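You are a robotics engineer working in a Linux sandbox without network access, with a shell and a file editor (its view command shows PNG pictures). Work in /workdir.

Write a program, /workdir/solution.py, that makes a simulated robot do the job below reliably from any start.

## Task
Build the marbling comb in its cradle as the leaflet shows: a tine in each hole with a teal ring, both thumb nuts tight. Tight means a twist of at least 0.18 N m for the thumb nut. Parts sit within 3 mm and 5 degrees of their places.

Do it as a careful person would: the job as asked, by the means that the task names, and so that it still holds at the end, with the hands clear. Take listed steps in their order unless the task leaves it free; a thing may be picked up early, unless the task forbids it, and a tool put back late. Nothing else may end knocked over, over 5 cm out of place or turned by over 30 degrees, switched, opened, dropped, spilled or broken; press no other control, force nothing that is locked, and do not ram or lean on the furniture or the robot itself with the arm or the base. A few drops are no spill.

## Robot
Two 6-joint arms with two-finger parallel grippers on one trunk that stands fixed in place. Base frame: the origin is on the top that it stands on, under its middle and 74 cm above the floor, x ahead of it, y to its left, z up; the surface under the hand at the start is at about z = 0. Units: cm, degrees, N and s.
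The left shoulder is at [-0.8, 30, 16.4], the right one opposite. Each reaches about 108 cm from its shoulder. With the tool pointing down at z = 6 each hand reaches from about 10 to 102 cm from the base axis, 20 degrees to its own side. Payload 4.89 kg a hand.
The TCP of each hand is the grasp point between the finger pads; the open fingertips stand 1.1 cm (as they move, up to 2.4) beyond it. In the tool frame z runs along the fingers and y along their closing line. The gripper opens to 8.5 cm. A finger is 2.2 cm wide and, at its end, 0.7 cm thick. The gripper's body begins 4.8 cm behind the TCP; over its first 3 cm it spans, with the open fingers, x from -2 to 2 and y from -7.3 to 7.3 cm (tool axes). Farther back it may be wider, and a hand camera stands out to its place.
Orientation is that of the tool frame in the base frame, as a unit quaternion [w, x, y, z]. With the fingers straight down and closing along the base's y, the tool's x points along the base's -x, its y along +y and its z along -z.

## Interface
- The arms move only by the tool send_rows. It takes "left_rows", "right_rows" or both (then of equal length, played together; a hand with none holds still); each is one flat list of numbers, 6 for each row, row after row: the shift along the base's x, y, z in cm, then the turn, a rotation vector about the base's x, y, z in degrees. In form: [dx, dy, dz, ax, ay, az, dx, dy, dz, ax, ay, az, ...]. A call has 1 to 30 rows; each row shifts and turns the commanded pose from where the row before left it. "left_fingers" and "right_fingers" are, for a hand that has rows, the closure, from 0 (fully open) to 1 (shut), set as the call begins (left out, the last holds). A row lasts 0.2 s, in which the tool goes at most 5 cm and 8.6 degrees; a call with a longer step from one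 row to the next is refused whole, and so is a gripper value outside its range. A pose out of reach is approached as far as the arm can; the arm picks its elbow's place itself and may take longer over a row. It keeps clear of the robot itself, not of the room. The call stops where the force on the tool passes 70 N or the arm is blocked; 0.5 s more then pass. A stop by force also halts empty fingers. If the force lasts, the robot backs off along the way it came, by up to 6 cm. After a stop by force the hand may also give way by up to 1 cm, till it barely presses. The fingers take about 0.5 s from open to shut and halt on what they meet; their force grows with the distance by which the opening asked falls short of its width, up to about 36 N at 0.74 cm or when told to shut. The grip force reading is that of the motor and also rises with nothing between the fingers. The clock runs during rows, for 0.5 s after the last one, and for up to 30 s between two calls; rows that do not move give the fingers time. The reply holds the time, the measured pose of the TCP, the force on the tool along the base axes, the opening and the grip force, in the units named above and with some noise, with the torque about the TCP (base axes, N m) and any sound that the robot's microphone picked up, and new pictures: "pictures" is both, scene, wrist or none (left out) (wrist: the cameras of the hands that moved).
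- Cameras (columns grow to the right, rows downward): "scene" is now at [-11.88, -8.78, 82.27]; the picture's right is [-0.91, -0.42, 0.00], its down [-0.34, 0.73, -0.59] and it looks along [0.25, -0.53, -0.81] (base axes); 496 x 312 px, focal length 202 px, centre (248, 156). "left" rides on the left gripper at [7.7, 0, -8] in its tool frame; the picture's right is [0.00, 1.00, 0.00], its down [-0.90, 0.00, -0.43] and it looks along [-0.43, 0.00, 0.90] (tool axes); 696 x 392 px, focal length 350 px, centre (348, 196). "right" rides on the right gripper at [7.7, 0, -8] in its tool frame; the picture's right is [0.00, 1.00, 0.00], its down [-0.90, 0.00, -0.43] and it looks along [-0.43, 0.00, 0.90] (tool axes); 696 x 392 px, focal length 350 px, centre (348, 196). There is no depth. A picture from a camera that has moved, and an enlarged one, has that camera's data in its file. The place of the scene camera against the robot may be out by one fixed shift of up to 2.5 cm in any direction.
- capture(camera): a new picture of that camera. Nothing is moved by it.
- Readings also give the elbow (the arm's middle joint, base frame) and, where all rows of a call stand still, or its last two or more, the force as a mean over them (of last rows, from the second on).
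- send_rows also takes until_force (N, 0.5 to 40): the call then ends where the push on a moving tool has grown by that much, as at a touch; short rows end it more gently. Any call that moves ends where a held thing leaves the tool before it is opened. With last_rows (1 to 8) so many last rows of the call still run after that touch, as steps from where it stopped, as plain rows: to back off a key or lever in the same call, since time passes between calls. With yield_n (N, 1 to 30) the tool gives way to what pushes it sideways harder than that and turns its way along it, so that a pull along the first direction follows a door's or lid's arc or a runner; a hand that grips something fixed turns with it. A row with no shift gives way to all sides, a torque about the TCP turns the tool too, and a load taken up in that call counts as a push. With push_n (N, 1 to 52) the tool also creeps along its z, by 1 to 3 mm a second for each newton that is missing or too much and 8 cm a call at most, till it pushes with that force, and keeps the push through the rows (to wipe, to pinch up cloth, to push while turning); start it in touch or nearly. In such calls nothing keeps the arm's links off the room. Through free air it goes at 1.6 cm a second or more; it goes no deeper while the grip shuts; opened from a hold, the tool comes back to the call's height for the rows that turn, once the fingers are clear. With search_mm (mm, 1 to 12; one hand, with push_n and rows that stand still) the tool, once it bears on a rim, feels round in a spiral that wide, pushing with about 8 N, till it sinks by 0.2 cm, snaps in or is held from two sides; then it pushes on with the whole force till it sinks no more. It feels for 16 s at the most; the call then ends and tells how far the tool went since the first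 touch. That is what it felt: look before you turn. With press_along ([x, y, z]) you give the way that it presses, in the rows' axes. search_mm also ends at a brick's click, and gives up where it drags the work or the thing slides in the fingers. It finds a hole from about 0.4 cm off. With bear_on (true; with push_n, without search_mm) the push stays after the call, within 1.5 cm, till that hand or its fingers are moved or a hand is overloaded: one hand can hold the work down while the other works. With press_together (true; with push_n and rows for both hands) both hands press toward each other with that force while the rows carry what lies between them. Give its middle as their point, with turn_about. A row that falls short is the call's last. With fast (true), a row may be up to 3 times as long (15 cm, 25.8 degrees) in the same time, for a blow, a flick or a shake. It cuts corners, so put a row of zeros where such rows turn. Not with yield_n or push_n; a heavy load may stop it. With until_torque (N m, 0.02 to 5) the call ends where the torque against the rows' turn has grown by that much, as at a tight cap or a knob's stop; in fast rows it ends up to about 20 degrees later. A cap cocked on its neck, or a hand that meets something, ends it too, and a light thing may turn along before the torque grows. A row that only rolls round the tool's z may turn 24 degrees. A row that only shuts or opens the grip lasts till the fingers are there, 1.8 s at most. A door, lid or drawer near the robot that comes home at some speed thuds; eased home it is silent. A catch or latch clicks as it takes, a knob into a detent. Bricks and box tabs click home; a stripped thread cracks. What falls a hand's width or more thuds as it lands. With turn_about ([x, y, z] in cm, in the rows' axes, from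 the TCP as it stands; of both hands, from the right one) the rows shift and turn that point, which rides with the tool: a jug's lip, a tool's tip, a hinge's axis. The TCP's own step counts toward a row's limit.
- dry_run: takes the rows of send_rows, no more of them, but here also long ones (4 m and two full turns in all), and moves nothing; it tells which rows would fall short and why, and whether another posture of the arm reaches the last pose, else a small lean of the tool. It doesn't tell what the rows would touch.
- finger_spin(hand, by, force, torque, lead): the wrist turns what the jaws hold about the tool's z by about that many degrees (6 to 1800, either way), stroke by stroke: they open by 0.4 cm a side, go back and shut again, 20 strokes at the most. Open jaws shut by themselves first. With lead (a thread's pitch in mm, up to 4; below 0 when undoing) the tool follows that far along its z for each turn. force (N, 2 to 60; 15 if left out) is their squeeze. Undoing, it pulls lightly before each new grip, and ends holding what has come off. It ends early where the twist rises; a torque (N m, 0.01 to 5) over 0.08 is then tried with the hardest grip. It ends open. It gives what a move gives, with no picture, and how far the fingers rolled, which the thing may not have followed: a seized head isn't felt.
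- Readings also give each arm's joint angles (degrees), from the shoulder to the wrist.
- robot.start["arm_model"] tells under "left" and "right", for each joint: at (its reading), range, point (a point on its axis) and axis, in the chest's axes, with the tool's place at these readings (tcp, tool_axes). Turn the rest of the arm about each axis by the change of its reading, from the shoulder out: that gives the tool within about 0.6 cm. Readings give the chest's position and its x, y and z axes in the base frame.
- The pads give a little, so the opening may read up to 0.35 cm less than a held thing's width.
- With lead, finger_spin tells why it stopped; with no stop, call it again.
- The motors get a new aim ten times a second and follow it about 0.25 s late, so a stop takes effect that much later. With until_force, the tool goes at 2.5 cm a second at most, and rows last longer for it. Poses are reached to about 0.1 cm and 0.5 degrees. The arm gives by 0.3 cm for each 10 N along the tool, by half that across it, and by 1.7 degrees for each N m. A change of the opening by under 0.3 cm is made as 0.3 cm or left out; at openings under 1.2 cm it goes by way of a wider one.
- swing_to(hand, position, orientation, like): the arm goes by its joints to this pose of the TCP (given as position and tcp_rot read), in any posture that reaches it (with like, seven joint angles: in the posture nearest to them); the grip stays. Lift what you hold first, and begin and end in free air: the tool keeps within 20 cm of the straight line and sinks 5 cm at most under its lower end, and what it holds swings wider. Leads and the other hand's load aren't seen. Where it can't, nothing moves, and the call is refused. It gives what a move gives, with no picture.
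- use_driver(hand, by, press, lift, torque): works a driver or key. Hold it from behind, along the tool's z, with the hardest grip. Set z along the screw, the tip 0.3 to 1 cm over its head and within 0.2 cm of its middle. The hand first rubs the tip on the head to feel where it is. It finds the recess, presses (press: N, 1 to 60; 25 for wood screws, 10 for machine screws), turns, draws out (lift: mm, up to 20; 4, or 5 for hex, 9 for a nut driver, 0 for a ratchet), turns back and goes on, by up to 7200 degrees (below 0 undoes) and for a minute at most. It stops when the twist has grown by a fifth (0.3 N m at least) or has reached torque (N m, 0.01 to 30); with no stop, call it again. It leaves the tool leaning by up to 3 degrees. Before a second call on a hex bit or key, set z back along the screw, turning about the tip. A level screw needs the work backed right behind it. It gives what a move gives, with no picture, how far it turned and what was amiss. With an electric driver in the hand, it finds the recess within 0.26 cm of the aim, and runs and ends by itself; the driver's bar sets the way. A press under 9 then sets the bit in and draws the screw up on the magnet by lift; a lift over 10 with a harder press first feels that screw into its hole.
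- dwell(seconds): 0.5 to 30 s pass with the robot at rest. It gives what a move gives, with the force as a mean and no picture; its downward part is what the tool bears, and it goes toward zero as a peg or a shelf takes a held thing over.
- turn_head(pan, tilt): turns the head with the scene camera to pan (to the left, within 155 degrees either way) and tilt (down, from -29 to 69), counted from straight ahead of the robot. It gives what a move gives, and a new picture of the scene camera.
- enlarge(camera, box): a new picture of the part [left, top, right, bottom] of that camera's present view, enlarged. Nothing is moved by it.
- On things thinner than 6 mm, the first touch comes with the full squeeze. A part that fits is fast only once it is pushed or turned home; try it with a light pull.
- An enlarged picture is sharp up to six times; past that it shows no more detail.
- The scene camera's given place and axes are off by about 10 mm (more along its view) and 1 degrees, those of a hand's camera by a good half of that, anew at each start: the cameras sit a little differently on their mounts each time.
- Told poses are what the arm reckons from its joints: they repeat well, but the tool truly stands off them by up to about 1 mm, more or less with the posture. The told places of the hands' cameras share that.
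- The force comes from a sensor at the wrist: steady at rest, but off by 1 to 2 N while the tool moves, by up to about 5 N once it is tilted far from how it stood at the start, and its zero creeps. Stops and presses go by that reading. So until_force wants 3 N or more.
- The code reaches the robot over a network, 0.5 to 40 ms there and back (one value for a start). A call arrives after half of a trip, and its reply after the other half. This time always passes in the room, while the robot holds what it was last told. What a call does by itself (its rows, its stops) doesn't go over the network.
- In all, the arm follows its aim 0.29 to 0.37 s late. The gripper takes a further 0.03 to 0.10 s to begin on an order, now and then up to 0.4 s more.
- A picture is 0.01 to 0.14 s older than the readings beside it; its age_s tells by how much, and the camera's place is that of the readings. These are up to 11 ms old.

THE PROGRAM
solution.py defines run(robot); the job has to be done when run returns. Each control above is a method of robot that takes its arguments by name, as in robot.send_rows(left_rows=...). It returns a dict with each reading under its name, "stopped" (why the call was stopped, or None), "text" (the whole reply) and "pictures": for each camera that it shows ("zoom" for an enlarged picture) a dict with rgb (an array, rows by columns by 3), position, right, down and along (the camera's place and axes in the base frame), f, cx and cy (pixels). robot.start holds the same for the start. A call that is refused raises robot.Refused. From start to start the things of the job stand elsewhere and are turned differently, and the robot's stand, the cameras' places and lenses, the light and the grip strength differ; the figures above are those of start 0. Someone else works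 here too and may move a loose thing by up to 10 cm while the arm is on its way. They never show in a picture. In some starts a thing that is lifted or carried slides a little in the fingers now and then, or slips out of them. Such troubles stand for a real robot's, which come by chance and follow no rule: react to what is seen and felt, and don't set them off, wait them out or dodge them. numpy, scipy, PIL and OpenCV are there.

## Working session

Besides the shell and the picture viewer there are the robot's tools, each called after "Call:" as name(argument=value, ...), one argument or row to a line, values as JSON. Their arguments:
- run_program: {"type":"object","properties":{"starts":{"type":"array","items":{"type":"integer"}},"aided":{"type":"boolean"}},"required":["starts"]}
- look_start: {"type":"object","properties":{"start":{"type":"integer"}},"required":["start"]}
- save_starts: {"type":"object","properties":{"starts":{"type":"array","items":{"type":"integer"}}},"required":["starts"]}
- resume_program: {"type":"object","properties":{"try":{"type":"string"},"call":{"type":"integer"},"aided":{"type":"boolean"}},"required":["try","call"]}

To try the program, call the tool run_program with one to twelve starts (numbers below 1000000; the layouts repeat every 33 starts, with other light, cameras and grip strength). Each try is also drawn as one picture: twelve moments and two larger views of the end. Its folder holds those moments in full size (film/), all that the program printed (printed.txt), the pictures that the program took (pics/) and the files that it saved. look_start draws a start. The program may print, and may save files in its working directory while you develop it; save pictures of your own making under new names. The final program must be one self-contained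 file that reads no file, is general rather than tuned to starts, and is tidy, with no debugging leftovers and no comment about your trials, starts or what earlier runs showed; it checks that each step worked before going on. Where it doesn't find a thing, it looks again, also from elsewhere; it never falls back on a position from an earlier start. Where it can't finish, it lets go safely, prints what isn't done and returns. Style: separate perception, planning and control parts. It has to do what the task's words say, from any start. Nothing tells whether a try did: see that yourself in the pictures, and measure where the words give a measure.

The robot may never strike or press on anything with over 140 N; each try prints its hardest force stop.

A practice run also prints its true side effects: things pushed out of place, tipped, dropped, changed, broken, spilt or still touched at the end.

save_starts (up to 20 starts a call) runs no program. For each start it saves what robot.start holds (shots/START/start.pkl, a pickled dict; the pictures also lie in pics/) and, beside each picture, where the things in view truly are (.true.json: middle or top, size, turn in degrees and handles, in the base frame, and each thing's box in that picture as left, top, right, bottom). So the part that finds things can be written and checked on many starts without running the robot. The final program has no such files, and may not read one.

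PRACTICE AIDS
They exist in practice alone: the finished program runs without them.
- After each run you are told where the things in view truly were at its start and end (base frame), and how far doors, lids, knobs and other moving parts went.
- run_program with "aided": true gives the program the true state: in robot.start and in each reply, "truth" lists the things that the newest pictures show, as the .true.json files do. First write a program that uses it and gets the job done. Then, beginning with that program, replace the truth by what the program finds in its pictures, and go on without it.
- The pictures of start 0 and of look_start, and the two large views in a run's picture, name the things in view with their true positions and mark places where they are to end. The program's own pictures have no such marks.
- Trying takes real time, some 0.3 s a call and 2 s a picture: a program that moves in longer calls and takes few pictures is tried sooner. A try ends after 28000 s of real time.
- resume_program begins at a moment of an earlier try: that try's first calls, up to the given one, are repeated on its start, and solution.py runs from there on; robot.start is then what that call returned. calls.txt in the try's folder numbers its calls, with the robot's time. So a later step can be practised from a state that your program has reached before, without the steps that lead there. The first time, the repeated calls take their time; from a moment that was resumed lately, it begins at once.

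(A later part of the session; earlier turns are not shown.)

```bash
cd /workdir/dev; cat parts/10_geometry.py parts/20_robot.py parts/30_parts.py
```

```text
"""Builds the marbling comb in its cradle: spine, tines, handle bar, thumb nuts.

Sections: geometry, robot model, parts, perception, planning, control, job.
Units are cm, degrees, N and N m.  A pose is a 4 x 4 matrix in the base frame;
most functions also take whole arrays of poses.
"""

from contextlib import contextmanager
from dataclasses import dataclass, field, replace
from functools import cache
from itertools import cycle, islice, product

import cv2
import numpy as np
from scipy.ndimage import gaussian_filter1d, map_coordinates
from scipy.optimize import linear_sum_assignment
from scipy.sparse.csgraph import dijkstra
from scipy.spatial import ConvexHull
from scipy.spatial.transform import Rotation


class Failure(Exception):
    """A step did not work out."""


class Moved(Failure):
    """A thing is no longer where it was seen."""


class Dropped(Failure):
    """The held part has left the fingers."""


# =============================================================================
# Geometry
# =============================================================================

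UP = np.array([0.0, 0.0, 1.0])


def vec(x, y, z):
    return np.stack(np.broadcast_arrays(x, y, z), -1).astype(float)


def dot(a, b):
    return np.einsum("...i,...i->...", a, b)


def norm(a):
    return np.sqrt(dot(a, a))


def unit(a):
    return a / (norm(a)[..., None] + 1e-12)


def frame(axes, origin):
    shape = np.broadcast_shapes(np.shape(axes)[:-2], np.shape(origin)[:-1])
    pose = np.zeros(shape + (4, 4))
    pose[..., :3, :3], pose[..., :3, 3], pose[..., 3, 3] = axes, origin, 1.0
    return pose


def shift(x=0.0, y=0.0, z=0.0):
    return frame(np.eye(3), vec(x, y, z))


def twist(step):
    """The pose for a shift and a rotation vector, six numbers in all."""
    step = np.asarray(step, float)
    turns = Rotation.from_rotvec(step[..., 3:].reshape(-1, 3), degrees=True)
    return frame(turns.as_matrix().reshape(step.shape[:-1] + (3, 3)), step[..., :3])


def turn(x=0.0, y=0.0, z=0.0):
    rotation = vec(x, y, z)
    return twist(np.concatenate([0 * rotation, rotation], -1))


def flat(x, y, yaw=0.0, z=0.0):
    """An upright pose."""
    return shift(x, y, z) @ turn(z=yaw)


def inverse(pose):
    return np.linalg.inv(pose)


def origin(pose):
    return pose[..., :3, 3]


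def yaw_of(pose):
    return np.degrees(np.arctan2(pose[..., 1, 0], pose[..., 0, 0]))


def tilt_of(pose):
    return np.degrees(np.arccos(np.clip(pose[..., 2, 2], -1, 1)))


def carry(pose, points):
    """Points (n x 3) given in a frame, as seen from outside it."""
    return np.asarray(points, float) @ np.swapaxes(pose[..., :3, :3], -1, -2) + pose[..., None, :3, 3]


def step_between(start, end):
    """Shift and rotation vector, in base axes, that lead from one pose to another."""
    axes = end[..., :3, :3] @ np.swapaxes(start[..., :3, :3], -1, -2)
    rotation = Rotation.from_matrix(axes.reshape(-1, 3, 3)).as_rotvec(degrees=True)
    return np.concatenate([origin(end) - origin(start), rotation.reshape(axes.shape[:-1])], -1)


def between(start, end, fractions):
    """Poses on the straight way from start to end."""
    steps = np.asarray(fractions)[:, None] * step_between(start, end)
    return frame(twist(steps)[:, :3, :3] @ start[:3, :3], origin(start) + steps[:, :3])


def grid(*axes):
    """Every combination of the given values, one flat array for each axis."""
    return [a.ravel() for a in np.meshgrid(*axes, indexing="ij")]


def segment_distance(a, b, c, d):
    """Distance between the segments a-b and c-d."""
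    u, v, w = b - a, d - c, a - c
    uu, uv, vv, uw, vw = dot(u, u) + 1e-9, dot(u, v), dot(v, v) + 1e-9, dot(u, w), dot(v, w)
    s = np.clip((uv * vw - vv * uw) / (uu * vv - uv * uv + 1e-9), 0, 1)
    t = np.clip((uv * s + vw) / vv, 0, 1)
    s = np.clip((uv * t - uw) / uu, 0, 1)
    return norm(w + s[..., None] * u - t[..., None] * v)


@dataclass
class Capsules:
    """Rounded rods from a to b (... x k x 3) with k radii."""

    a: np.ndarray
    b: np.ndarray
    radius: np.ndarray

    @classmethod
    def of(cls, rods):
        ends = np.broadcast_arrays(*[np.asarray(end, float) for rod in rods for end in rod[:2]])
        return cls(np.stack(ends[0::2], -2), np.stack(ends[1::2], -2), np.array([rod[2] for rod in rods], float))

    def rods(self):
        return [(self.a[..., k, :], self.b[..., k, :], r) for k, r in enumerate(self.radius)]

    def __add__(self, other):
        return Capsules.of(self.rods() + other.rods())

    def __getitem__(self, index):
        return Capsules(self.a[..., index, :], self.b[..., index, :], self.radius[index])

    def moved(self, pose):
        return Capsules(carry(pose, self.a), carry(pose, self.b), self.radius)

    def gaps(self, other):
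        """For each of these rods, the gap to the nearest of the other ones."""
        distance = segment_distance(self.a[..., :, None, :], self.b[..., :, None, :],
                                    other.a[..., None, :, :], other.b[..., None, :, :])
        return (distance - other.radius).min(-1) - self.radius

    def spheres(self):
        """Centres and radii of balls strung closely along the rods."""
        centres, radii = [], []
        for a, b, radius in self.rods():
            count = int(np.ceil(np.nanmax(norm(b - a), initial=0.0) / max(radius, 0.6))) + 1
            centres.append(a[..., None, :] + np.linspace(0, 1, count)[:, None] * (b - a)[..., None, :])
            radii += [radius] * count
        return np.concatenate(centres, -2), np.array(radii)


@dataclass
class Box:
    """A block with its middle at pose and the given half sizes."""

    pose: np.ndarray
    half: np.ndarray

    @classmethod
    def standing(cls, length, width, bottom, top, x=0.0, y=0.0):
        return cls(shift(x, y, (bottom + top) / 2), np.array([length, width, top - bottom]) / 2)

    def moved(self, pose):
        return Box(pose @ self.pose, self.half)

    def local(self, points):
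        return (points - origin(self.pose)) @ self.pose[:3, :3]

    def distance(self, points):
        over = np.abs(self.local(points)) - self.half
        return norm(np.maximum(over, 0)) + np.minimum(over.max(-1), 0)

    def blocks(self, eye, points):
        """Whether the block lies between the eye and each point."""
        start = self.local(eye)
        way = self.local(points) - start + 1e-9
        near, far = (-self.half - start) / way, (self.half - start) / way
        enter, leave = np.minimum(near, far).max(-1), np.maximum(near, far).min(-1)
        return (enter < leave) & (leave > 0) & (enter < 1)


# =============================================================================
# Robot model
# =============================================================================

SIDES = ("left", "right")
OTHER = {"left": "right", "right": "left"}
FULL_OPENING = 8.5
CAMERA = frame(np.array([[0, -0.902, -0.431], [1, 0, 0], [0, -0.431, 0.902]]), [7.7, 0, -8])
HEAD_COLUMN = Capsules.of([((0, 0, 0), (0, 0, 4.7), 4.5), ((-7, 0, 9), (4, 0, 9), 1.5),
                           ((0, 0, 10), (-14, 0, 70), 1.0), ((-4, 0, 10), (-14.5, 0, 70), 1.5),
                           ((-13, 0, 76), (-13, 0, 84), 10.0)])
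KEEP_OUT = 1.0  # the robot's own control holds its links this far apart, or up to 1.2 more


def finger_reach(opening):
    """How far the fingertips stand beyond the TCP."""
    return float(np.interp(opening, [0, 1.3, 2.5, 4.25, 6.5, 8.5], [2.42, 2.45, 2.39, 2.24, 1.8, 1.12]))


def finger_boxes(opening):
    """The fingers and the links behind them, in the tool frame."""
    tip, side = finger_reach(opening), opening / 2
    return [box for s in (-1, 1) for box in (
        Box.standing(2.2, 0.75, tip - 4.0, tip, y=s * (side + 0.375)),
        Box.standing(2.2, 1.6, tip - 6.0, tip - 1.8, y=s * (side + 0.8)),
        Box.standing(3.9, 5.6, -9.0, tip - 5.0, y=s * (side / 2 + 3.2)))]


def hand_shape(opening):
    """The hand at its true size, in the tool frame: the four fingertip rods first."""
    tip, side = finger_reach(opening), opening / 2
    span = 4.6 + 0.12 * opening
    rods = [((x, s * (side + 0.37), tip - 0.37), (x, s * (side + 0.37), tip - 2.4), 0.42)
            for s in (-1, 1) for x in (-0.73, 0.73)]
    for s in (-1, 1):
        rods += [((0, s * (side + 0.7), tip - 2.8), (0, s * (side + 1.4), tip - 5.2), 1.2),
                 ((0, s * (side + 1.4), tip - 5.8), (0, s * span, -6.5), 1.9)]
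    rods += [((0, -span, -7.5), (0, span, -7.5), 2.0), ((0, 0, -9.6), (0, 0, -14), 5.4),
             ((7.9, -1, -10), (7.9, 1, -10), 2.6)]
    return Capsules.of(rods)


def hand_keep_out(opening):
    """The hand as the robot's own control keeps it clear of the robot."""
    span, side, tip = 4.1 + 0.24 * opening, opening / 2, finger_reach(opening) - 1.6
    return Capsules.of([((0, 0, -14), (0, 0, -9.9), 4.3), ((0, -span, -6.2), (0, span, -6.2), 1.2),
                        ((0, side + 1, -4), (0, side, tip), 0.7), ((0, -side - 1, -4), (0, -side, tip), 0.7),
                        ((7.9, 0, -10.5), (7.9, 0, -10.5), 1.2)])


class Arm:
    """Kinematics and shape of one arm, elbow up and wrist over the hand.

    The left arm mirrors the right one, so both are reckoned as a right arm.
    """

    SHOULDER = np.array([6.0, -42.0, 16.4])
    UPPER, FORE, OFFSET, LINK, HAND = 42.5, 39.2, 13.4, 10.0, 24.2
    LOWEST = np.array([-170.0, -95, 2, -66, -170, -175])
    HIGHEST = np.array([170.0, 112, 164, 273, 170, 175])
    # Links: foot, column, shoulder, its bulge, upper arm, elbow, forearm and three at the wrist.
    SOLID = np.array([9.5, 6.3, 7.3, 7.8, 5.0, 6.9, 3.8, 5.4, 3.9, 4.3])  # radii at which they bump into things
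    VISIBLE = np.array([7.6, 6.0, 6.0, 5.0, 5.0, 6.0, 4.0, 4.2, 4.2, 4.2])
    ROOT, MOVING, WRIST, SHOULDERS, OUTER = slice(0, 5), slice(2, None), slice(7, None), slice(2, 4), slice(4, None)

    def __init__(self, side):
        self.mirror = np.array([1.0, 1.0 if side == "right" else -1.0, 1.0])
        self.foot = self.SHOULDER * self.mirror * [1, 1, 0]

    @staticmethod
    def _axes(heading, pitch):
        """Directions aside from the arm's plane, and forward and down in it."""
        ahead, aside = vec(np.cos(heading), np.sin(heading), 0), vec(-np.sin(heading), np.cos(heading), 0)
        cos, sin = np.cos(pitch)[..., None], np.sin(pitch)[..., None]
        return aside, cos * ahead - sin * UP, -sin * ahead - cos * UP

    def _chain(self, joints):
        q = np.radians(np.moveaxis(np.asarray(joints, float), -1, 0))
        elbow = self.SHOULDER - self.UPPER * self._axes(q[0], q[1])[2]
        wrist = elbow - self.FORE * self._axes(q[0], q[1] + q[2])[2]
        aside, forward, down = self._axes(q[0], q[1] + q[2] - q[3])
        cos5, sin5, cos6, sin6 = (f(a)[..., None] for a in q[4:] for f in (np.cos, np.sin))
        z = sin5 * down + cos5 * aside
        x = sin6 * (sin5 * aside - cos5 * down) - cos6 * forward
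        return elbow, wrist, aside, forward, x, z

    def pose(self, joints):
        _, wrist, aside, forward, x, z = self._chain(joints)
        place = wrist + self.OFFSET * aside + self.LINK * forward + self.HAND * z
        x, z = x * self.mirror, z * self.mirror
        return frame(np.stack([x, np.cross(z, x), z], -1), place * self.mirror)

    def joints(self, pose):
        """The joint angles for a pose of the TCP; not-a-number where it is out of reach."""
        x, z = pose[..., :3, 0] * self.mirror, pose[..., :3, 2] * self.mirror
        reach = origin(pose) * self.mirror - self.HAND * z - self.SHOULDER
        with np.errstate(invalid="ignore", divide="ignore"):
            heading = np.arctan2(reach[..., 1], reach[..., 0]) - np.arcsin(self.OFFSET / norm(reach[..., :2]))
            heading = (heading + np.pi) % (2 * np.pi) - np.pi
            aside, ahead, _ = self._axes(heading, np.zeros_like(heading))
            pitch = np.arctan2(-dot(z, ahead), -z[..., 2])
            _, forward, down = self._axes(heading, pitch)
            q5 = np.arccos(np.clip(dot(z, aside), -1, 1))
            q6 = np.arctan2(dot(x, aside) * np.sin(q5) - dot(x, down) * np.cos(q5), -dot(x, forward))
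            wrist = reach - self.LINK * forward
            out, up = dot(wrist, ahead), wrist[..., 2]
            q3 = np.arccos((out ** 2 + up ** 2 - self.UPPER ** 2 - self.FORE ** 2) / (2 * self.UPPER * self.FORE))
            q2 = np.arctan2(out, up) - np.arctan2(self.FORE * np.sin(q3), self.UPPER + self.FORE * np.cos(q3))
        return np.degrees(np.stack([heading, q2, q3, q2 + q3 - pitch, q5, q6], -1))

    def links(self, joints, radii=SOLID):
        elbow, wrist, aside, forward, _, z = self._chain(joints)
        shoulder, turning = self.SHOULDER, wrist + self.OFFSET * aside
        hand, root, along = turning + self.LINK * forward, shoulder + 13.8 * aside, unit(elbow - shoulder)
        ends = [(shoulder - 16.4 * UP, shoulder - 12.6 * UP), (shoulder - 16 * UP, shoulder + 1.5 * UP),
                (shoulder + 3.8 * aside, shoulder + 15.8 * aside), (root - along, root + 3 * along),
                (root, elbow + 13.8 * aside),
                (elbow + 2.7 * aside, elbow + 16 * aside), (elbow + 0.7 * aside, wrist + 0.7 * aside),
                (wrist - 1.3 * aside, wrist + 12.7 * aside), (turning - forward, hand + forward),
                (hand - 1.8 * z, hand + 8.2 * z)]
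        return Capsules.of([(a * self.mirror, b * self.mirror, r) for (a, b), r in zip(ends, radii)])

    def slack(self, joints):
        """About how many cm the arm stands from its joint stops and singular postures."""
        _, wrist, _, forward, _, _ = self._chain(joints)
        out = dot(wrist + self.LINK * forward - self.SHOULDER, self._axes(np.radians(joints[..., 0]), np.zeros(()))[1])
        stops = np.minimum(joints - self.LOWEST, self.HIGHEST - joints).min(-1)
        return np.min([(stops - 1.5) / 1.5, (joints[..., 2] - 14) / 5, (60 - np.abs(joints[..., 4] - 90)) / 4,
                       (out - 7) / 2], 0)


ARMS = {side: Arm(side) for side in SIDES}


def tool_axes(yaw, lean):
    """Fingers down, the camera facing along yaw; then leant so that the fingers point that way."""
    return turn(z=yaw) @ turn(y=180 - np.asarray(lean, float))


# =============================================================================
# Parts
# =============================================================================

SEAT_HEIGHT, GUIDE_HEIGHT = 4.8, 1.0  # the cradle bears the spine at this height, between guides
SPINE_TOP, BAR_TOP = 1.4, 1.2
STUD_X, STUD_TOP = 10.4, 4.8
SHANK, HEAD, TINE_TOP = 4.8, 5.3, 5.8
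LYING_TILT = 6.5  # of a tine that lies on its tip and its head
HOLDER_FLOOR, HOLDER_TOP = 0.4, 2.8
NUT_TOP = 1.4
NUT_CATCH = 0.6  # how far a nut slips over its stud before the thread begins
BAR_SEAT = SPINE_TOP + TINE_TOP - SHANK  # the bar lies on the tines' heads
NUT_DOWN = BAR_SEAT + BAR_TOP
PITCH, FACE = 0.1, 45.0  # of the thread; from one face of the nut to the next
HOLES = [(x, y) for x in np.arange(-7.5, 8, 3) for y in (-0.9, 0.9)]
HOLDER_HOLES = [(x, 0.0) for x in (-4.0, 0.0, 4.0)]
STUDS = (-STUD_X, STUD_X)


def oblong(length, width, z, x=0.0, y=0.0):
    return vec(x + length / 2 * np.array([1, 1, -1, -1]), y + width / 2 * np.array([1, -1, -1, 1]), z)


def circle(radius, z, x=0.0, y=0.0, count=24):
    angles = np.arange(count) * 2 * np.pi / count
    return vec(x + radius * np.cos(angles), y + radius * np.sin(angles), z)


def dots(xs, ys, z):
    return vec(*grid(xs, ys), z)


def rim(length, width, z, spacing):
    """Points round an oblong."""
    xs, ys = (np.linspace(-size / 2, size / 2, int(size / spacing) + 2) for size in (length, width))
    return np.concatenate([dots(xs[1:-1], ys[[0, -1]], z), dots(xs[[0, -1]], ys, z)])


class Solid:
    """A convex piece or a flat mark whose outline is looked for in pictures.

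    The cue names what sets it off from what lies around it; a telling outline has to show.
    Some pieces stand out only once the thing is tilted.
    """

    def __init__(self, cue, *layers, telling=True, from_tilt=0.0):
        self.cue, self.corners, self.telling, self.from_tilt = cue, np.concatenate(layers), telling, from_tilt
        self.flat = len(layers) == 1


@dataclass
class Marks:
    """Points of a thing at rest that have a paint (weight over 0), or beside it that have not (below 0)."""

    paint: str
    points: np.ndarray
    weight: float


@dataclass(eq=False)
class Hold:
    """A way to have a part between the pads, reckoned for the part in that pose on the table."""

    width: float
    opening: float
    lowest: float  # height of the fingertips
    offsets: tuple  # along the table's x
    leans: tuple = (0, 12, -12, 22, -22, 32, -32, 42, -42, 52)
    lie: np.ndarray = field(default_factory=shift)
    kind: "Kind" = None

    @property
    def usual(self):
        return self is self.kind.holds[0]


@dataclass(eq=False)
class Kind:
    name: str
    size: float  # half its length
    period: float  # it looks the same after a turn by this much; 0 if it is round
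    solids: list
    boxes: list
    marks: list = field(default_factory=list)
    rest: np.ndarray = field(default_factory=shift)  # its pose as it lies on the table
    chance: float = 0.72  # a picture may bear out so much of its outlines by chance
    holds: tuple = ()  # the usual one, then those for a part that has fallen
    rods: Capsules = None  # its rough shape, if it is loose
    touch: float = 0.0  # a push that tells that it has met something
    tumbles: np.ndarray = field(default_factory=lambda: shift(z=[0.0]))  # how it may be turned after a fall
    tilts: tuple = (0,)  # those in which it can lie on the table by itself
    halfway: np.ndarray = ()  # poses to leave it in on the table, if one hold cannot turn it the right way up

    def __post_init__(self):
        for hold in self.holds:
            hold.kind = self

    def headings(self, step):
        """The ways that it can be turned as it lies on the table."""
        return np.arange(0, 360 if tilt_of(self.rest) > 1 else self.period or step, step)

    def middle(self, pose):
        return origin(pose @ self.boxes[0].pose)

    def corners(self, pose):
        return carry(pose, np.concatenate([solid.corners for solid in self.solids]))

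    def lowest(self, pose):
        return self.corners(pose)[:, 2].min()


def plank_rods(z):
    return [((-11.4, y, z), (11.4, y, z), z + 0.1) for y in (-1.35, 0, 1.35)]


def on_edge(thickness):
    return shift(0, thickness / 2, 2) @ turn(x=90)


PLANK_DOTS = [0, -3, 3, -6, 6, -9, 9, -11.3, 11.3], [0, -1.2, 1.2]
PLANK_TUMBLES = turn(x=[0, 30, -30, 60, -60, 90, -90, 115, -115, 180])
TIPPED = shift(y=[-2, 2]) @ turn(x=[45, -45]) @ shift(y=[2, -2])  # let go from here, a plank settles the right way up
UPSIDE_DOWN, ON_RIM = shift(z=NUT_TOP) @ turn(y=180), shift(-0.87, 0, 1.3) @ turn(y=90)
LYING = shift(z=0.655) @ turn(y=LYING_TILT - 90) @ turn(z=180) @ shift(z=-HEAD)
CROSSWISE = shift(z=0.6) @ turn(x=90) @ shift(z=-HEAD)  # the pads take the head by its two faces, over the shank
STEEP, SLANTING = (0, 20, -20), (0, 22, -22, 35, -35, 44, -44, 54)

SPINE = Kind(
    "spine", 12.0, 180,
    solids=[Solid("warm", oblong(24, 4, 0), oblong(24, 4, SPINE_TOP))]
    + [Solid("dark", circle(0.22, SPINE_TOP, x, y), telling=False) for x, y in HOLES]
    + [Solid("cool", circle(0.74, SPINE_TOP, x, y), telling=False) for x, y in HOLES]
    + [Solid("cool", circle(0.3, SPINE_TOP, x), circle(0.3, STUD_TOP - 0.15, x), circle(0.18, STUD_TOP, x),
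             telling=False) for x in STUDS],
    boxes=[Box.standing(24, 4, 0, SPINE_TOP)] + [Box.standing(0.6, 0.6, SPINE_TOP, STUD_TOP, x) for x in STUDS],
    marks=[Marks("wood", dots(*PLANK_DOTS, SPINE_TOP), 1.0), Marks("wood", rim(26.4, 6.4, 0.7, 3), -1.0),
           Marks("teal", vec(*np.transpose(HOLES), SPINE_TOP), 1.0)],
    holds=(Hold(4.0, 5.6, 0.25, (0, -2.5, 2.5)), Hold(SPINE_TOP, 3.2, 2.3, (0, -3, 3, -6, 6), STEEP, on_edge(SPINE_TOP)),
           Hold(0.6, 2.4, SPINE_TOP + 0.4, (0,), STEEP, turn(z=90) @ shift(x=STUD_X))),
    rods=Capsules.of(plank_rods(SPINE_TOP / 2) + [((x, 0, SPINE_TOP), (x, 0, STUD_TOP - 0.3), 0.4) for x in STUDS]),
    touch=12.0, tumbles=PLANK_TUMBLES, tilts=(0, 90, 118.6), halfway=TIPPED)

BAR = Kind(
    "handle bar", 12.0, 180,
    solids=[Solid("warm", oblong(24, 4, 0), oblong(24, 4, BAR_TOP)),
            Solid("any", oblong(10.8, 2.2, BAR_TOP), oblong(10.8, 2.2, 3.3), oblong(10.2, 1.6, 3.6),
                  telling=False, from_tilt=40)]
    + [Solid("dark", circle(0.36, BAR_TOP, x), telling=False) for x in STUDS],
    boxes=[Box.standing(24, 4, 0, BAR_TOP), Box.standing(10.8, 2.2, BAR_TOP, 3.6)],
    marks=[Marks("walnut", dots(*PLANK_DOTS, BAR_TOP), 1.0), Marks("walnut", rim(26.4, 6.4, 0.6, 3), -1.0)],
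    holds=(Hold(2.2, 4.2, BAR_TOP + 0.4, (0, -2, 2, -3.6, 3.6)), Hold(3.6, 5.2, 2.0, (0, -3, 3), STEEP, on_edge(3.6))),
    rods=Capsules.of(plank_rods(BAR_TOP / 2) + [((-4.4, 0, 2.5), (4.4, 0, 2.5), 1.2)]),
    touch=8.0, tumbles=PLANK_TUMBLES, tilts=(0, 90, 110.5), halfway=TIPPED)

NUT = Kind(
    "thumb nut", 1.3, 0,
    solids=[Solid("warm", circle(1.21, 0.35), circle(1.3, 0.45), circle(1.3, NUT_TOP - 0.1), circle(1.21, NUT_TOP)),
            Solid("dark", circle(0.34, NUT_TOP)), Solid("dark", circle(0.34, 0)),
            Solid("any", circle(0.65, 0), circle(0.65, 0.2), telling=False)],
    boxes=[Box.standing(2.5, 2.5, 0, NUT_TOP)],
    marks=[Marks("brass", circle(0.8, 1.0, count=8), 1.0), Marks("brass", circle(2.4, 0.7, count=10), -1.0)],
    holds=(Hold(2.6, 3.8, 0.25, (0,)), Hold(2.6, 3.8, 0.22, (0,), SLANTING, UPSIDE_DOWN),
           Hold(2.6, 3.8, 0.4, (0, -0.45, 0.45), SLANTING, ON_RIM)),
    rods=Capsules.of([((0, 0, 0.7), (0, 0, 0.7), 1.4)]), touch=6.0,
    tumbles=np.concatenate([turn(y=[0, 180])] + [turn(z=np.arange(0, 360, 45)) @ turn(y=tilt) for tilt in (45, 90, 135)]),
    tilts=(0, 90, 180), halfway=turn(z=np.arange(0, 360, 30)) @ ON_RIM)

TINE = Kind(
    "tine", 2.9, 0,
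    solids=[Solid("any", circle(0.6, SHANK), circle(0.6, TINE_TOP - 0.1), circle(0.5, TINE_TOP)),
            Solid("any", circle(0.08, 0), circle(0.2, 0.5), circle(0.2, SHANK)),
            Solid("any", circle(0.51, TINE_TOP), telling=False)],
    boxes=[Box.standing(1.15, 1.15, SHANK, TINE_TOP), Box.standing(0.4, 0.4, 0, SHANK)],
    marks=[Marks("gleam", dots([0, -0.3, 0.4], [0, -0.25, 0.25], 1.2), 0.5),
           Marks("wire", np.linspace((1.0, 0, 0.55), (4.8, 0, 0.15), 9), 0.5),
           Marks("wire", np.concatenate([dots([1.5, 2.5, 3.5, 4.5], [-0.8, 0.8], 0.2), [(6.0, 0, 0.1), (6.7, 0, 0.1)]]), -0.5),
           Marks("gleam", circle(1.25, 0.6, count=10)[1:], -0.5)],
    rest=LYING,
    holds=(Hold(1.2, 2.4, SHANK - 0.1, (0,)), Hold(1.2, 2.2, 0.25, (0, -0.6, 0.6), STEEP, LYING),
           Hold(0.4, 1.7, 0.19, (2.0, 2.8, 3.5), STEEP, LYING),
           Hold(TINE_TOP - SHANK, 2.0, 0.82, (0, -0.4, 0.4, -0.75, 0.75), (0,), CROSSWISE)),
    rods=Capsules.of([((0, 0, 0.3), (0, 0, HEAD), 0.4)]), touch=4.0, tilts=(90 - LYING_TILT,))

HOLDER = Kind(
    "tine holder", 5.8, 180,
    solids=[Solid("warm", oblong(11.6, 5.4, 0), oblong(11.6, 5.4, HOLDER_TOP))],
    boxes=[Box.standing(11.6, 5.4, 0, HOLDER_TOP)],
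    marks=[Marks("wood", dots([-2, 2, -5, 5], [0, -1.9, 1.9], HOLDER_TOP), 1.0),
           Marks("wood", rim(14.6, 8.4, 1.4, 2.5), -1.0)],
    rods=Capsules.of([((-4.4, y, 1.4), (4.4, y, 1.4), 1.4) for y in (-1.3, 1.3)]))

GUIDES = [guide for s in (-1, 1) for guide in (
    (0.8, 5.8, s * 12.45, 0), (2.8, 0.8, s * 10.6, -2.45), (2.8, 0.8, s * 10.6, 2.45))]
CRADLE = Kind(
    "cradle", 14.5, 180,
    solids=[Solid("dark", oblong(28.95, 8, 0), oblong(28.95, 8, 0.95))]
    + [Solid("cool", oblong(length, width, SEAT_HEIGHT, x, y), oblong(length, width, SEAT_HEIGHT + 0.55, x, y),
             oblong(length - 0.5, width - 0.5, SEAT_HEIGHT + GUIDE_HEIGHT, x, y)) for length, width, x, y in GUIDES]
    + [Solid("light", circle(0.36, 1.0, x, y), telling=False) for x in (-13.72, 13.72) for y in (-3, 3)],
    boxes=[Box.standing(29, 8, 0, 1.0)] + [Box.standing(3.6, 5.8, 1.0, SEAT_HEIGHT, x) for x in (-11.05, 11.05)]
    + [Box.standing(length, width, SEAT_HEIGHT, SEAT_HEIGHT + GUIDE_HEIGHT, x, y) for length, width, x, y in GUIDES],
    marks=[Marks("slate", dots([0, -4, 4, -8, 8, -13, 13], [0, -3, 3], 1.0), 1.0),
           Marks("slate", rim(32, 11, 0.4, 4), -1.0),
           Marks("blue", np.concatenate([dots([-12.45, 12.45], [-2, 0, 2], 5.4),
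                                         dots([-11.2, -10, 10, 11.2], [-2.45, 2.45], 5.4)]), 1.0)])


def on_board(*points):
    """Points of the leaflet's page, from the middle of its foot."""
    return carry(BOARD, vec(*np.transpose(points), 0))


BOARD = shift(y=-9.9) @ turn(x=60)
LEAFLET = Kind(
    "leaflet", 21.0, 360,
    solids=[Solid("paper", on_board((-21, 0.7), (21, 0.7), (21, 30.7), (-21, 30.7)), telling=False),
            Solid("dark", on_board((5.8, 5.1), (19.6, 5.1), (19.6, 8.9), (5.8, 8.9))),
            Solid("dark", on_board((-9.4, 7), (2.8, 4), (4.3, 6.3), (3, 8.9), (-0.1, 10.2), (-4.8, 11.1), (-8, 10.6))),
            Solid("dark", on_board((-19.6, 20.6), (-11.5, 18.7), (-10.6, 20.3), (-11.4, 21.4), (-19, 22.8)),
                  telling=False)],
    boxes=[Box.standing(42, 30.7, -4, 0, y=15.35).moved(BOARD), Box.standing(42, 10.6, 0, 15, y=4.4)],
    marks=[Marks("ink", on_board((10, 7), (15, 7), (6.8, 7), (18.6, 7), (12.5, 5.9), (12.5, 8.1), (-7.5, 7.4), (-4, 6.7),
                                 (1.5, 5.4), (-2.5, 9.5), (-18.3, 21.2), (-15, 20.4), (-12, 20)), 1.0),
           Marks("ink", on_board((8, 3), (13, 3), (18, 3), (8, 11), (13, 11), (18, 11), (-7, 4), (-2, 3), (2, 12),
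                                 (-5, 13), (-11, 8), (-17, 17), (-12, 16.5), (-14, 24), (3, 16), (12, 16)), -1.0)],
    chance=0.6)


@dataclass(eq=False)
class Thing:
    """Something on the table; it moves along with the thing that it sits in."""

    kind: Kind
    local: np.ndarray
    base: "Thing" = None

    @property
    def pose(self):
        return self.local if self.base is None else self.base.pose @ self.local

    def put(self, pose):
        self.local = pose if self.base is None else inverse(self.base.pose) @ pose

    def boxes(self):
        return [box.moved(self.pose) for box in self.kind.boxes]

    def middle(self):
        return self.kind.middle(self.pose)


@dataclass
class Seat:
    """A place for a part: in a base or, without one, on the table."""

    base: Thing
    local: np.ndarray
    depth: float = 0.0  # how far the part sinks into it
    falls: tuple = (0.0,)  # the last of that way, which it may go by itself where the fingers have no room

    @property
    def pose(self):
        return self.local if self.base is None else self.base.pose @ self.local


def holder_seats(holder):
    return [Seat(holder, shift(x, y, HOLDER_FLOOR), HOLDER_TOP - HOLDER_FLOOR, (0.15, 0.45))
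            for x, y in HOLDER_HOLES]


def spine_seat(cradle):
    return Seat(cradle, shift(z=SEAT_HEIGHT), GUIDE_HEIGHT)


def tine_seats(spine, holes):
    return [Seat(spine, shift(x, y, SPINE_TOP - SHANK), SHANK, (0.45, 0.95, 1.35)) for x, y in holes]


def bar_seat(spine):
    return Seat(spine, shift(z=BAR_SEAT), STUD_TOP - BAR_SEAT)


def nut_seats(spine):
    return [Seat(spine, shift(x, 0, STUD_TOP - NUT_CATCH), NUT_CATCH) for x in STUDS]


class World:
    """What is known to stand on the table."""

    def __init__(self):
        self.things = []
        self.lost = {}  # things that are not where they were, and near which point they were last
        self.bare = np.zeros((0, 3))  # points, 1 cm apart, at which nothing unknown stands

    def all(self, kind):
        return [thing for thing in self.things if thing.kind is kind]

    def boxes(self, but=()):
        return [box for thing in self.things if thing not in but for box in thing.boxes()]

    def lose(self, thing, near):
        self.things = [other for other in self.things if other is not thing]
        self.lost[thing] = near

    def place(self, thing, base, local):
        thing.base, thing.local = base, local
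        self.lost.pop(thing, None)
        if thing not in self.things:
            self.things.append(thing)

    @contextmanager
    def supposing(self, without=(), added=()):
        things = self.things
        self.things = [thing for thing in things if thing not in without] + list(added)
        try:
            yield
        finally:
            self.things = things

    def supposing_built(self, parts):
        """The world with these parts in the place of those of their kinds."""
        return self.supposing([thing for part in parts for thing in self.all(part.kind)], parts)

    def occupant(self, seat):
        return next((thing for thing in self.things if thing.base is seat.base
                     and norm(origin(thing.local) - origin(seat.local)) < 1.0), None)
```

```bash
cd /workdir/dev; cat parts/40_perception.py parts/45_stock.py
```

```text
# =============================================================================
# Perception
# =============================================================================

# Paints as log(red / green) and log(blue / green) against the grey of the table, and their spreads.
PAINTS = {"wood": (0.24, -0.46, 0.14, 0.2), "walnut": (0.38, -0.22, 0.16, 0.14), "brass": (0.22, -1.0, 0.24, 0.34),
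          "teal": (-0.8, -0.03, 0.4, 0.2), "blue": (-0.55, 0.36, 0.28, 0.18), "grey": (0.0, 0.0, 0.13, 0.17),
          "steel": (0.0, 0.0, 0.2, 0.25)}
LEAST_STEP = {"warm": 0.16, "cool": 0.16, "dark": 0.16, "light": 0.14, "paper": 0.08, "any": 0.08}
SIGHT = 90.0  # things are looked for up to this far from the camera
ON_TABLE = np.array([3.0, 3.0, 1e-3, 1e-3, 1e-3, 30.0])  # how far a fit may move a thing, for each freedom
UNCALIBRATED = np.array([3.0, 3.0, 0.7, 1.0, 1.0, 30.0])
ANY_WAY = np.array([1.0, 1.0, 1.0, 5.0, 5.0, 5.0])
NEARLY_KNOWN = np.array([0.2, 0.2, 0.15, 0.4, 0.4, 0.5])
AS_GRIPPED = np.array([0.12, 0.1, 0.015, 1.2, 1.2, 0.6])
SLID = np.array([0.5, 0.1, 0.3, 1.2, 6.0, 0.6])
PADS = (0, 0, 1.7)  # where the pads bear on a part, in the tool frame
MOUNT_ERROR = np.array([0.5, 0.5, 0.5, 0.6, 0.6, 0.6])
WANTED = {LEAFLET: 1, CRADLE: 1, SPINE: 1, HOLDER: 2, BAR: 1, NUT: 2}
LEAST_WORTH = 0.09


class View:
    """One picture, with the place of its camera and the pieces of the robot that stand before it."""

    def __init__(self, side, picture, mount, fingers, links, whole=None):
        axes = Rotation.from_matrix(np.stack([picture[key] for key in ("right", "down", "along")], 1))
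        self.told = frame(axes.as_matrix(), np.array(picture["position"], float))
        self.focal, self.centre = picture["f"], np.array([picture["cx"], picture["cy"]]) - 0.5
        self.side, self.mount, self.fingers, self.links = side, mount, fingers, links
        self.colours = cv2.GaussianBlur(picture["rgb"].astype(np.float32), (0, 0), 0.7)
        logs = np.log(self.colours + 10)
        self.size = np.array(logs.shape[1::-1])
        light, tint = logs.mean(-1), logs[..., ::2] - logs[..., 1:2]
        if whole is None:
            grey = (norm(tint) < 0.2) & (light > np.quantile(light, 0.3))
            self.table = (np.median(light[grey]), np.median(tint[grey], 0)) if grey.any() else (light.mean(), 0)
        else:
            self.table = whole.table
        self.light, self.tint = light - self.table[0], tint - self.table[1]

    @property
    def pose(self):
        return self.told @ twist(self.mount)

    def project(self, points, mount=None):
        camera = self.pose if mount is None else self.told @ twist(mount)
        local = (points - origin(camera)) @ camera[:3, :3]
        return local[..., :2] / np.maximum(local[..., 2:], 0.1) * self.focal + self.centre

    def ground(self, pixels, z):
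        """The points at height z that these pixels look at."""
        rays = vec(*np.moveaxis((pixels - self.centre) / self.focal, -1, 0), 1) @ self.pose[:3, :3].T
        return origin(self.pose) + rays * ((z - self.pose[2, 3]) / np.minimum(rays[..., 2], -1e-3))[..., None]

    def scale(self, points):
        """Pixels for each cm at these points."""
        return self.focal / np.maximum((points - origin(self.pose)) @ self.pose[:3, 2], 1)

    def sees(self, points, boxes=()):
        eye, pixels = origin(self.pose), self.project(points)
        seen = ((pixels > 3) & (pixels < self.size - 4)).all(-1)
        seen[seen] = ~hidden(eye, points[seen], self.fingers + list(boxes), self.links)
        return seen

    def sample(self, image, pixels):
        flat_pixels = pixels.reshape(-1, 2)
        x, y = (np.clip(flat_pixels[:, k], 0, self.size[k] - 1) for k in (0, 1))
        return map_coordinates(image, [y, x], order=1).reshape(pixels.shape[:-1])

    def stands_out(self, operation, width):
        """How much lighter, or darker, than their surroundings the spots and lines under that width are."""
        size = int(width * self.focal / self.pose[2, 3] / 2) * 2 + 1
        return cv2.morphologyEx(self.light, operation, cv2.getStructuringElement(cv2.MORPH_ELLIPSE, (size, size)))

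    def paint(self, name):
        """For each pixel, how like that paint it is, from 0 to 1."""
        if name == "slate":
            return self.paint("grey") * np.clip((-0.25 - self.light) / 0.25, 0, 1)
        if name == "gleam":
            lighter = np.minimum(self.stands_out(cv2.MORPH_TOPHAT, 2.0), self.light + 0.1)
            return self.paint("steel") * np.clip(lighter / 0.14 - 0.3, 0, 1)
        if name == "wire":
            thin = self.stands_out(cv2.MORPH_TOPHAT, 0.7) + self.stands_out(cv2.MORPH_BLACKHAT, 0.7)
            return self.paint("steel") * np.clip(thin / 0.14 - 0.4, 0, 1)
        if name == "ink":
            return np.clip((-0.25 - self.light) / 0.3, 0, 1)
        red, blue, red_spread, blue_spread = PAINTS[name]
        off = ((self.tint[..., 0] - red) / red_spread) ** 2 + ((self.tint[..., 1] - blue) / blue_spread) ** 2
        return np.exp(-0.25 * off ** 2)

    def cue(self, name):
        """Pictures in which a solid with that cue is higher than its surroundings."""
        warmth = self.tint[..., 0] - self.tint[..., 1]
        return {"warm": [warmth], "cool": [-warmth], "dark": [-self.light], "light": [self.light],
                "paper": [self.light + warmth], "any": [self.light, 0.7 * warmth]}[name]


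def hidden(eye, points, boxes, links):
    """Whether a box or a link of the robot lies between the eye and each point."""
    near = points + 0.2 * unit(eye - points)
    behind = (segment_distance(eye[..., None, :], near[..., None, :], links.a, links.b) < links.radius).any(-1)
    for box in boxes:
        behind |= box.blocks(eye, near)
    return behind


@dataclass
class Trace:
    """Points on the outlines of a thing, and where a picture shows an edge for them."""

    view: View
    points: np.ndarray
    normals: np.ndarray
    pixels: np.ndarray
    found: np.ndarray
    telling: np.ndarray
    in_view: float

    def misfit(self, pose, mount=None):
        return dot(self.view.project(carry(pose, self.points), mount) - self.pixels, self.normals)

    def agrees(self, pose):
        allowed = np.maximum(1.3, 0.06 * self.view.scale(carry(pose, self.points)))
        return self.found & (np.abs(self.misfit(pose)) < allowed)

    def shown(self, pose):
        """The share of the telling outlines in view that the picture bears out; ends count as much as sides."""
        agrees = self.agrees(pose)
        lengthwise = unit(np.diff(self.view.project(carry(pose, [(0, 0, 0), (1, 0, 0)])), axis=0))
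        ends = np.abs(dot(self.normals, lengthwise)) > 0.7
        groups = [agrees[self.telling & these] for these in (ends, ~ends)]
        weights = [min(len(group), 8) for group in groups]
        return sum(group.mean() * w for group, w in zip(groups, weights) if w) / max(sum(weights), 1)


def outline(view, solid, pose):
    """Points along a solid's outline, in its own frame, with the outward direction in the picture."""
    pixels = view.project(carry(pose, solid.corners))
    hull = cv2.convexHull(pixels.astype(np.float32), returnPoints=False).ravel()
    ends = np.roll(hull, -1)
    sides = pixels[ends] - pixels[hull]
    way = np.concatenate([[0], np.cumsum(norm(sides))])
    count = int(np.clip(way[-1] / 5, 8, 160))
    along = (np.arange(count) + 0.5) / count * way[-1]
    side = np.clip(np.searchsorted(way, along) - 1, 0, len(hull) - 1)
    part = ((along - way[side]) / (norm(sides)[side] + 1e-9))[:, None]
    points = solid.corners[hull[side]] * (1 - part) + solid.corners[ends[side]] * part
    normals = unit(sides[side][:, ::-1] * [1, -1])
    return points, normals * np.sign(dot(normals, pixels[hull[side]] - pixels[hull].mean(0)))[:, None]


def find_edges(view, cue, pixels, normals, reach):
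    """For each pixel the clearest edge of that cue along its normal, within reach pixels."""
    offsets = np.arange(-np.ceil(reach) - 4, np.ceil(reach) + 4.1, 0.5)
    lines = pixels[:, None] + offsets[:, None] * normals[:, None]
    lines = lines + np.array([-1.5, 0, 1.5])[:, None, None, None] * (normals[:, ::-1] * [1, -1])[:, None]

    def falls(images):
        return np.stack([-8 * gaussian_filter1d(view.sample(image, lines).mean(0), 1.6, order=1, mode="nearest")
                         for image in images], -1)

    def best_peak(curves, around, width):
        near = (offsets[1:-1] - around) / width
        peaks = (curves[:, 1:-1] >= curves[:, :-2]) & (curves[:, 1:-1] > curves[:, 2:]) & (np.abs(near) <= 1)
        liking = peaks * np.clip(curves[:, 1:-1], 0, None) * np.exp(-near ** 2)
        best = liking.argmax(1) + 1
        before, at, after = (curves[np.arange(len(best)), best + k] for k in (-1, 0, 1))
        exact = offsets[best] + 0.25 * (before - after) / np.minimum(before - 2 * at + after, -1e-6)
        return exact, at * (liking.max(1) > 0)

    steps = falls(view.cue(cue))
    rough, step = best_peak(norm(steps) if cue == "any" else steps[..., 0], 0, reach)
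    exact, contrast = best_peak(norm(falls(np.moveaxis(view.colours, -1, 0))), rough[:, None], 2.5)
    found = step > LEAST_STEP[cue]
    return pixels + (found * np.where(contrast > 0, exact, rough))[:, None] * normals, found


def trace(view, kind, pose, error, boxes=(), solids=None):
    """Looks for a thing's outlines within error cm of where the pose puts them."""
    edge_on = abs(unit(origin(view.pose) - kind.middle(pose)) @ pose[:3, 2]) < 0.2
    solids = [solid for solid in solids or kind.solids if solid.telling or (
        np.ptp(solid.corners, axis=0).max() > 1.6 * error and tilt_of(pose) >= solid.from_tilt
        and not (solid.flat and edge_on))]
    outlines = [outline(view, solid, pose) for solid in solids]
    points, normals = (np.concatenate(column) for column in zip(*outlines))
    owner = np.repeat(np.arange(len(solids)), [len(line[0]) for line in outlines])
    cues, telling = (np.array([getattr(solid, key) for solid in solids])[owner] for key in ("cue", "telling"))
    places = carry(pose, points)
    own = [Box(pose @ box.pose, box.half * (1 if kind.period else [0.85, 0.85, 1]) - 0.1) for box in kind.boxes]
    seen = view.sees(places, own + list(boxes))
    reach = max(2.5, error * np.median(view.scale(places)))
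    pixels, found = view.project(places), np.zeros(len(points), bool)
    for cue in set(cues[seen]):
        these = seen & (cues == cue)
        pixels[these], found[these] = find_edges(view, cue, pixels[these], normals[these], reach)
    in_view = seen[telling].mean() if telling.any() else seen.mean()
    return Trace(view, points[seen], normals[seen], pixels[seen], found[seen], telling[seen], in_view)


@dataclass
class Fit:
    kind: Kind
    pose: np.ndarray
    shown: float  # share of the outlines in view that the pictures bear out
    in_view: float
    traces: list

    @property
    def worth(self):
        """How much this fit speaks for the thing being there."""
        return (self.shown - self.kind.chance) * self.in_view ** 2 if self.in_view > 0.4 else 0.0


def fit(views, kind, guess, error, freedom=ON_TABLE, boxes=(), pivot=None, solids=None):
    """Moves a thing's pose till its outlines lie on the pictures' edges.

    The freedoms are those of the pivot, a frame in the thing's own; if none is given, a level one at its middle.
    """
    pivot = inverse(guess) @ shift(*kind.middle(guess)) if pivot is None else pivot
    if not kind.period and abs((guess @ pivot)[:3, 2] @ guess[:3, 2]) > 0.99:
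        freedom = freedom * [1, 1, 1, 1, 1, 1e-3]

    def posed(x):
        return guess @ pivot @ twist(x * freedom) @ inverse(pivot)

    x = np.zeros(6)
    for reach in np.geomspace(error, min(error, 0.12), 5):
        traces = [trace(view, kind, posed(x), reach, boxes, solids) for view in views]
        noise = [max(0.5, 0.25 * reach * view.scale(origin(guess))) for view in views]

        def misfits(x):
            pose = posed(x)
            return np.concatenate([t.misfit(pose)[t.found] / n for t, n in zip(traces, noise)])

        x = robust_solve(misfits, x)[0]
    pose = posed(x)
    traces = [trace(view, kind, pose, min(error, 0.12), boxes, solids) for view in views]
    weights = [t.telling.sum() + 1e-6 for t in traces]
    shown = np.average([t.shown(pose) for t in traces], weights=weights)
    return Fit(kind, pose, shown, max(t.in_view for t in traces), traces)


def robust_solve(misfits, x):
    """Least squares that discounts outliers; each unknown is expected within 1 of 0. Also gives the covariance."""
    for _ in range(4):
        now = misfits(x)
        slopes = np.stack([(misfits(x + 1e-4 * axis) - now) / 1e-4 for axis in np.eye(len(x))], 1)
        weighted = slopes.T / (1 + (now / 2) ** 2) ** 2 / 4
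        spread = np.linalg.inv(weighted @ slopes + np.eye(len(x)))
        x = x - spread @ (weighted @ now + x)
    return x, spread


class Painting:
    """Where a picture has the paints of a kind of thing that lies at about that height."""

    def __init__(self, view, kind, boxes, z=0.0):
        self.view, self.kind, self.z, self.anchor = view, kind, z, kind.marks[0].points[0]
        self.step = 0.15 if kind is TINE else min(1.0, kind.size / 3)
        columns, rows = (np.arange(2, size, 4) for size in view.size)
        self.pixels = np.stack(grid(columns, rows), -1).astype(float)
        places = view.ground(self.pixels, z + self.anchor[2] + 0.5)
        seen = view.sees(places, boxes) & (norm(places - origin(view.pose)) < SIGHT)
        seen = cv2.resize(seen.reshape(len(columns), -1).T.astype(np.uint8), tuple(view.size.tolist()),
                          interpolation=cv2.INTER_NEAREST) > 0
        seen[[0, -1]] = seen[:, [0, -1]] = False
        blur = 0.25 * self.step * view.focal / view.pose[2, 3]
        paints = {name: np.where(seen, cv2.GaussianBlur(view.paint(name), (0, 0), blur), np.nan)
                  for name in {marks.paint for marks in kind.marks}}
        self.images = [paints[marks.paint] for marks in kind.marks]

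    def shares(self, frames):
        """How much each set of marks has its paint, if the thing lies on each of these frames."""
        for image, marks in zip(self.images, self.kind.marks):
            at = np.clip(self.view.project(carry(frames, marks.points)) + 0.5, 0, self.view.size - 1).astype(int)
            values, least = image[at[..., 1], at[..., 0]], 0.75 * len(marks.points) if marks.weight > 0 else 1
            yield np.nansum(values, -1) / np.maximum(np.isfinite(values).sum(-1), least)

    def scores(self, frames):
        return sum(marks.weight * share for marks, share in zip(self.kind.marks, self.shares(frames)))

    def proposals(self, count=4, wanted=lambda seeds: slice(None)):
        """Rough poses of the thing at rest, each with its score."""
        kind, step, z = self.kind, self.step, self.z + self.anchor[2]
        painted = self.pixels[self.images[0][tuple(self.pixels.T[::-1].astype(int))] > 0.3]
        seeds = vec(*(np.unique(np.round(self.view.ground(painted, z)[:, :2] / step), axis=0) * step).T, z)
        seeds = seeds[wanted(seeds)]
        turned = turn(z=kind.headings(3.0 if kind is TINE else np.clip(70 / kind.size, 5, 10))) @ shift(*-self.anchor)
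        scores, poses = np.array([self.scores(frame(way[:3, :3], seeds + origin(way))) for way in turned]), []
        while len(poses) < count and scores.max(initial=0) > 0.4:
            way, seed = np.unravel_index(scores.argmax(), scores.shape)
            poses.append((shift(*seeds[seed]) @ turned[way] @ kind.rest, scores[way, seed]))
            scores[:, norm(seeds - seeds[seed]) < np.clip(kind.size / 2, 2.5, 6)] = 0
        return poses


def match_paints(paintings, guess, spread):
    """The pose near the guess that best suits the paints in all the pictures; spread is as for a fit's freedom."""
    kind, chance = paintings[0].kind, np.random.default_rng(0)
    pivot = shift(*kind.middle(guess))
    steps = chance.normal(size=(3000, 6)) * spread
    for _ in range(6):
        frames = pivot @ twist(steps) @ inverse(pivot) @ guess @ inverse(kind.rest)
        best = steps[np.argsort(-sum(painting.scores(frames) for painting in paintings))[:20]]
        steps = best[chance.integers(len(best), size=600)] + chance.normal(size=(600, 6)) * 0.5 * best.std(0)
    return pivot @ twist(np.median(best, 0)) @ inverse(pivot) @ guess

def spot(view, kind, freedom=ON_TABLE):
    """Fits of the things of that kind that a picture shows standing on the table."""
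    error = np.clip(kind.size / 5, 0.6, 1.2 + kind.size / 30)
    fits = [fit([view], kind, guess, error, freedom) for guess, _ in Painting(view, kind, ()).proposals()]
    return sorted([f for f in fits if f.worth > 0], key=lambda f: -f.worth)


def same_place(kind, one, other, distance):
    turned = (yaw_of(one) - yaw_of(other) + kind.period / 2) % kind.period - kind.period / 2 if kind.period else 0
    axis = [(0, 0, 0), kind.middle(np.eye(4))]
    return norm(carry(one, axis) - carry(other, axis)).max() < distance and abs(turned) < 4 * distance


def in_conflict(kind, pose, view, things):
    """Whether what a picture shows at that pose lies in one of the things, or is drawn on the leaflet."""
    middle = kind.middle(pose)
    return any(box.distance(middle) < 0.3 or (thing.kind is LEAFLET and box.blocks(origin(view.pose), middle))
               for thing in things for box in thing.boxes())


class Stock:
    """Gathers what a number of pictures show into one list of things, and finds the cameras' mounts from them."""

    def __init__(self):
        self.views, self.sightings, self.evidence = [], {kind: [] for kind in WANTED}, {}

    def add(self, view):
        self.views.append(view)
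        for kind, sightings in self.sightings.items():
            sightings += spot(view, kind, UNCALIBRATED)

    def is_new(self, sighting):
        """Whether it shows none of the things so far; close to its like, that takes a picture that shows both."""
        kind, view = sighting.kind, sighting.traces[0].view
        return not in_conflict(kind, sighting.pose, view, self.evidence) and all(
            any(f is not sighting and f.traces[0].view is view for f in fits) for thing, fits in self.evidence.items()
            if thing.kind is kind and same_place(kind, thing.pose, sighting.pose, 6))

    def things(self):
        """For each kind as many things as are wanted, the best attested ones."""
        self.evidence = {}
        for kind, count in WANTED.items():
            for _ in range(count):
                free = [f for f in self.sightings[kind] if self.is_new(f)]
                groups = [[f] + [g for g in free if g is not f and same_place(kind, f.pose, g.pose, 2.8)]
                          for f in sorted(free, key=lambda f: -f.worth)]
                best = max(groups, key=lambda group: sum(f.worth for f in group), default=[])
                if sum(f.worth for f in best) > LEAST_WORTH:
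                    pose = best[0].pose
                    self.evidence[Thing(kind, flat(*origin(pose)[:2], yaw_of(pose) * (kind.period > 0)))] = best
        return list(self.evidence)

    def hints(self):
        """Points of things that are still wanted and that some picture hints at."""
        lacking = [kind for kind, count in WANTED.items() if sum(t.kind is kind for t in self.evidence) < count]
        hints = [(f.worth, carry(f.pose, kind.marks[0].points)) for kind in lacking for f in self.sightings[kind]
                 if self.is_new(f)]
        return [points for _, points in sorted(hints, key=lambda hint: -hint[0])]

    def bare_table(self):
        """Points among the job's things, 1 cm apart, at which the pictures show nothing else."""
        boxes = [thing.boxes()[0] for thing in self.evidence if thing.kind is not LEAFLET]
        corners = np.concatenate([carry(box.pose, oblong(*2 * box.half[:2], 0))[:, :2] for box in boxes])
        cells = dots(*(np.arange(np.floor(axis.min()) - 3, axis.max() + 4) for axis in corners.T), 0)
        sides = ConvexHull(corners).equations
        cells = cells[(cells[:, :2] @ sides[:, :2].T + sides[:, 2]).max(1) < 3]
        bare = np.min([box.distance(cells) for box in boxes], 0) < 1.5
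        for view in self.views:
            table = view.paint("grey") * (np.abs(view.light) < 0.35)
            bare |= view.sees(cells) & (view.sample(table, view.project(cells)) > 0.5)
        return cells[bare]

    def calibrate(self, mounts):
        """Adjusts the mounts and the things till all sightings agree; gives each hand's remaining doubt in cm."""
        things = [thing for thing in self.evidence if thing.kind is not LEAFLET]
        starts = [thing.pose for thing in things]
        seen = [(k, f.traces[0], SIDES.index(f.traces[0].view.side), turn(z=180 * np.round(
            (yaw_of(f.pose) - yaw_of(thing.pose)) / 180) if thing.kind.period else yaw_of(f.pose)))
                for k, thing in enumerate(things) for f in self.evidence[thing]]

        def unpack(x):
            moves = x[12:].reshape(-1, 3) * ON_TABLE[[0, 1, 5]] * [[1, 1, t.kind.period > 0] for t in things]
            return x[:12].reshape(2, 6) * MOUNT_ERROR, starts @ flat(*moves.T)

        x = np.zeros(12 + 3 * len(things))
        for noise in (8.0, 2.5, 0.7):
            def misfits(x):
                offsets, poses = unpack(x)
                return np.concatenate([t.misfit(poses[k] @ turned, offsets[side])[t.found] / noise
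                                       for k, t, side, turned in seen])

            x, spread = robust_solve(misfits, x)
        offsets, poses = unpack(x)
        for side, offset in zip(SIDES, offsets):
            mounts[side][:] = offset
        for thing, pose in zip(things, poses):
            thing.put(pose)
        return dict(zip(SIDES, norm((np.sqrt(np.diag(spread))[:12].reshape(2, 6) * MOUNT_ERROR)[:, :3])))
```

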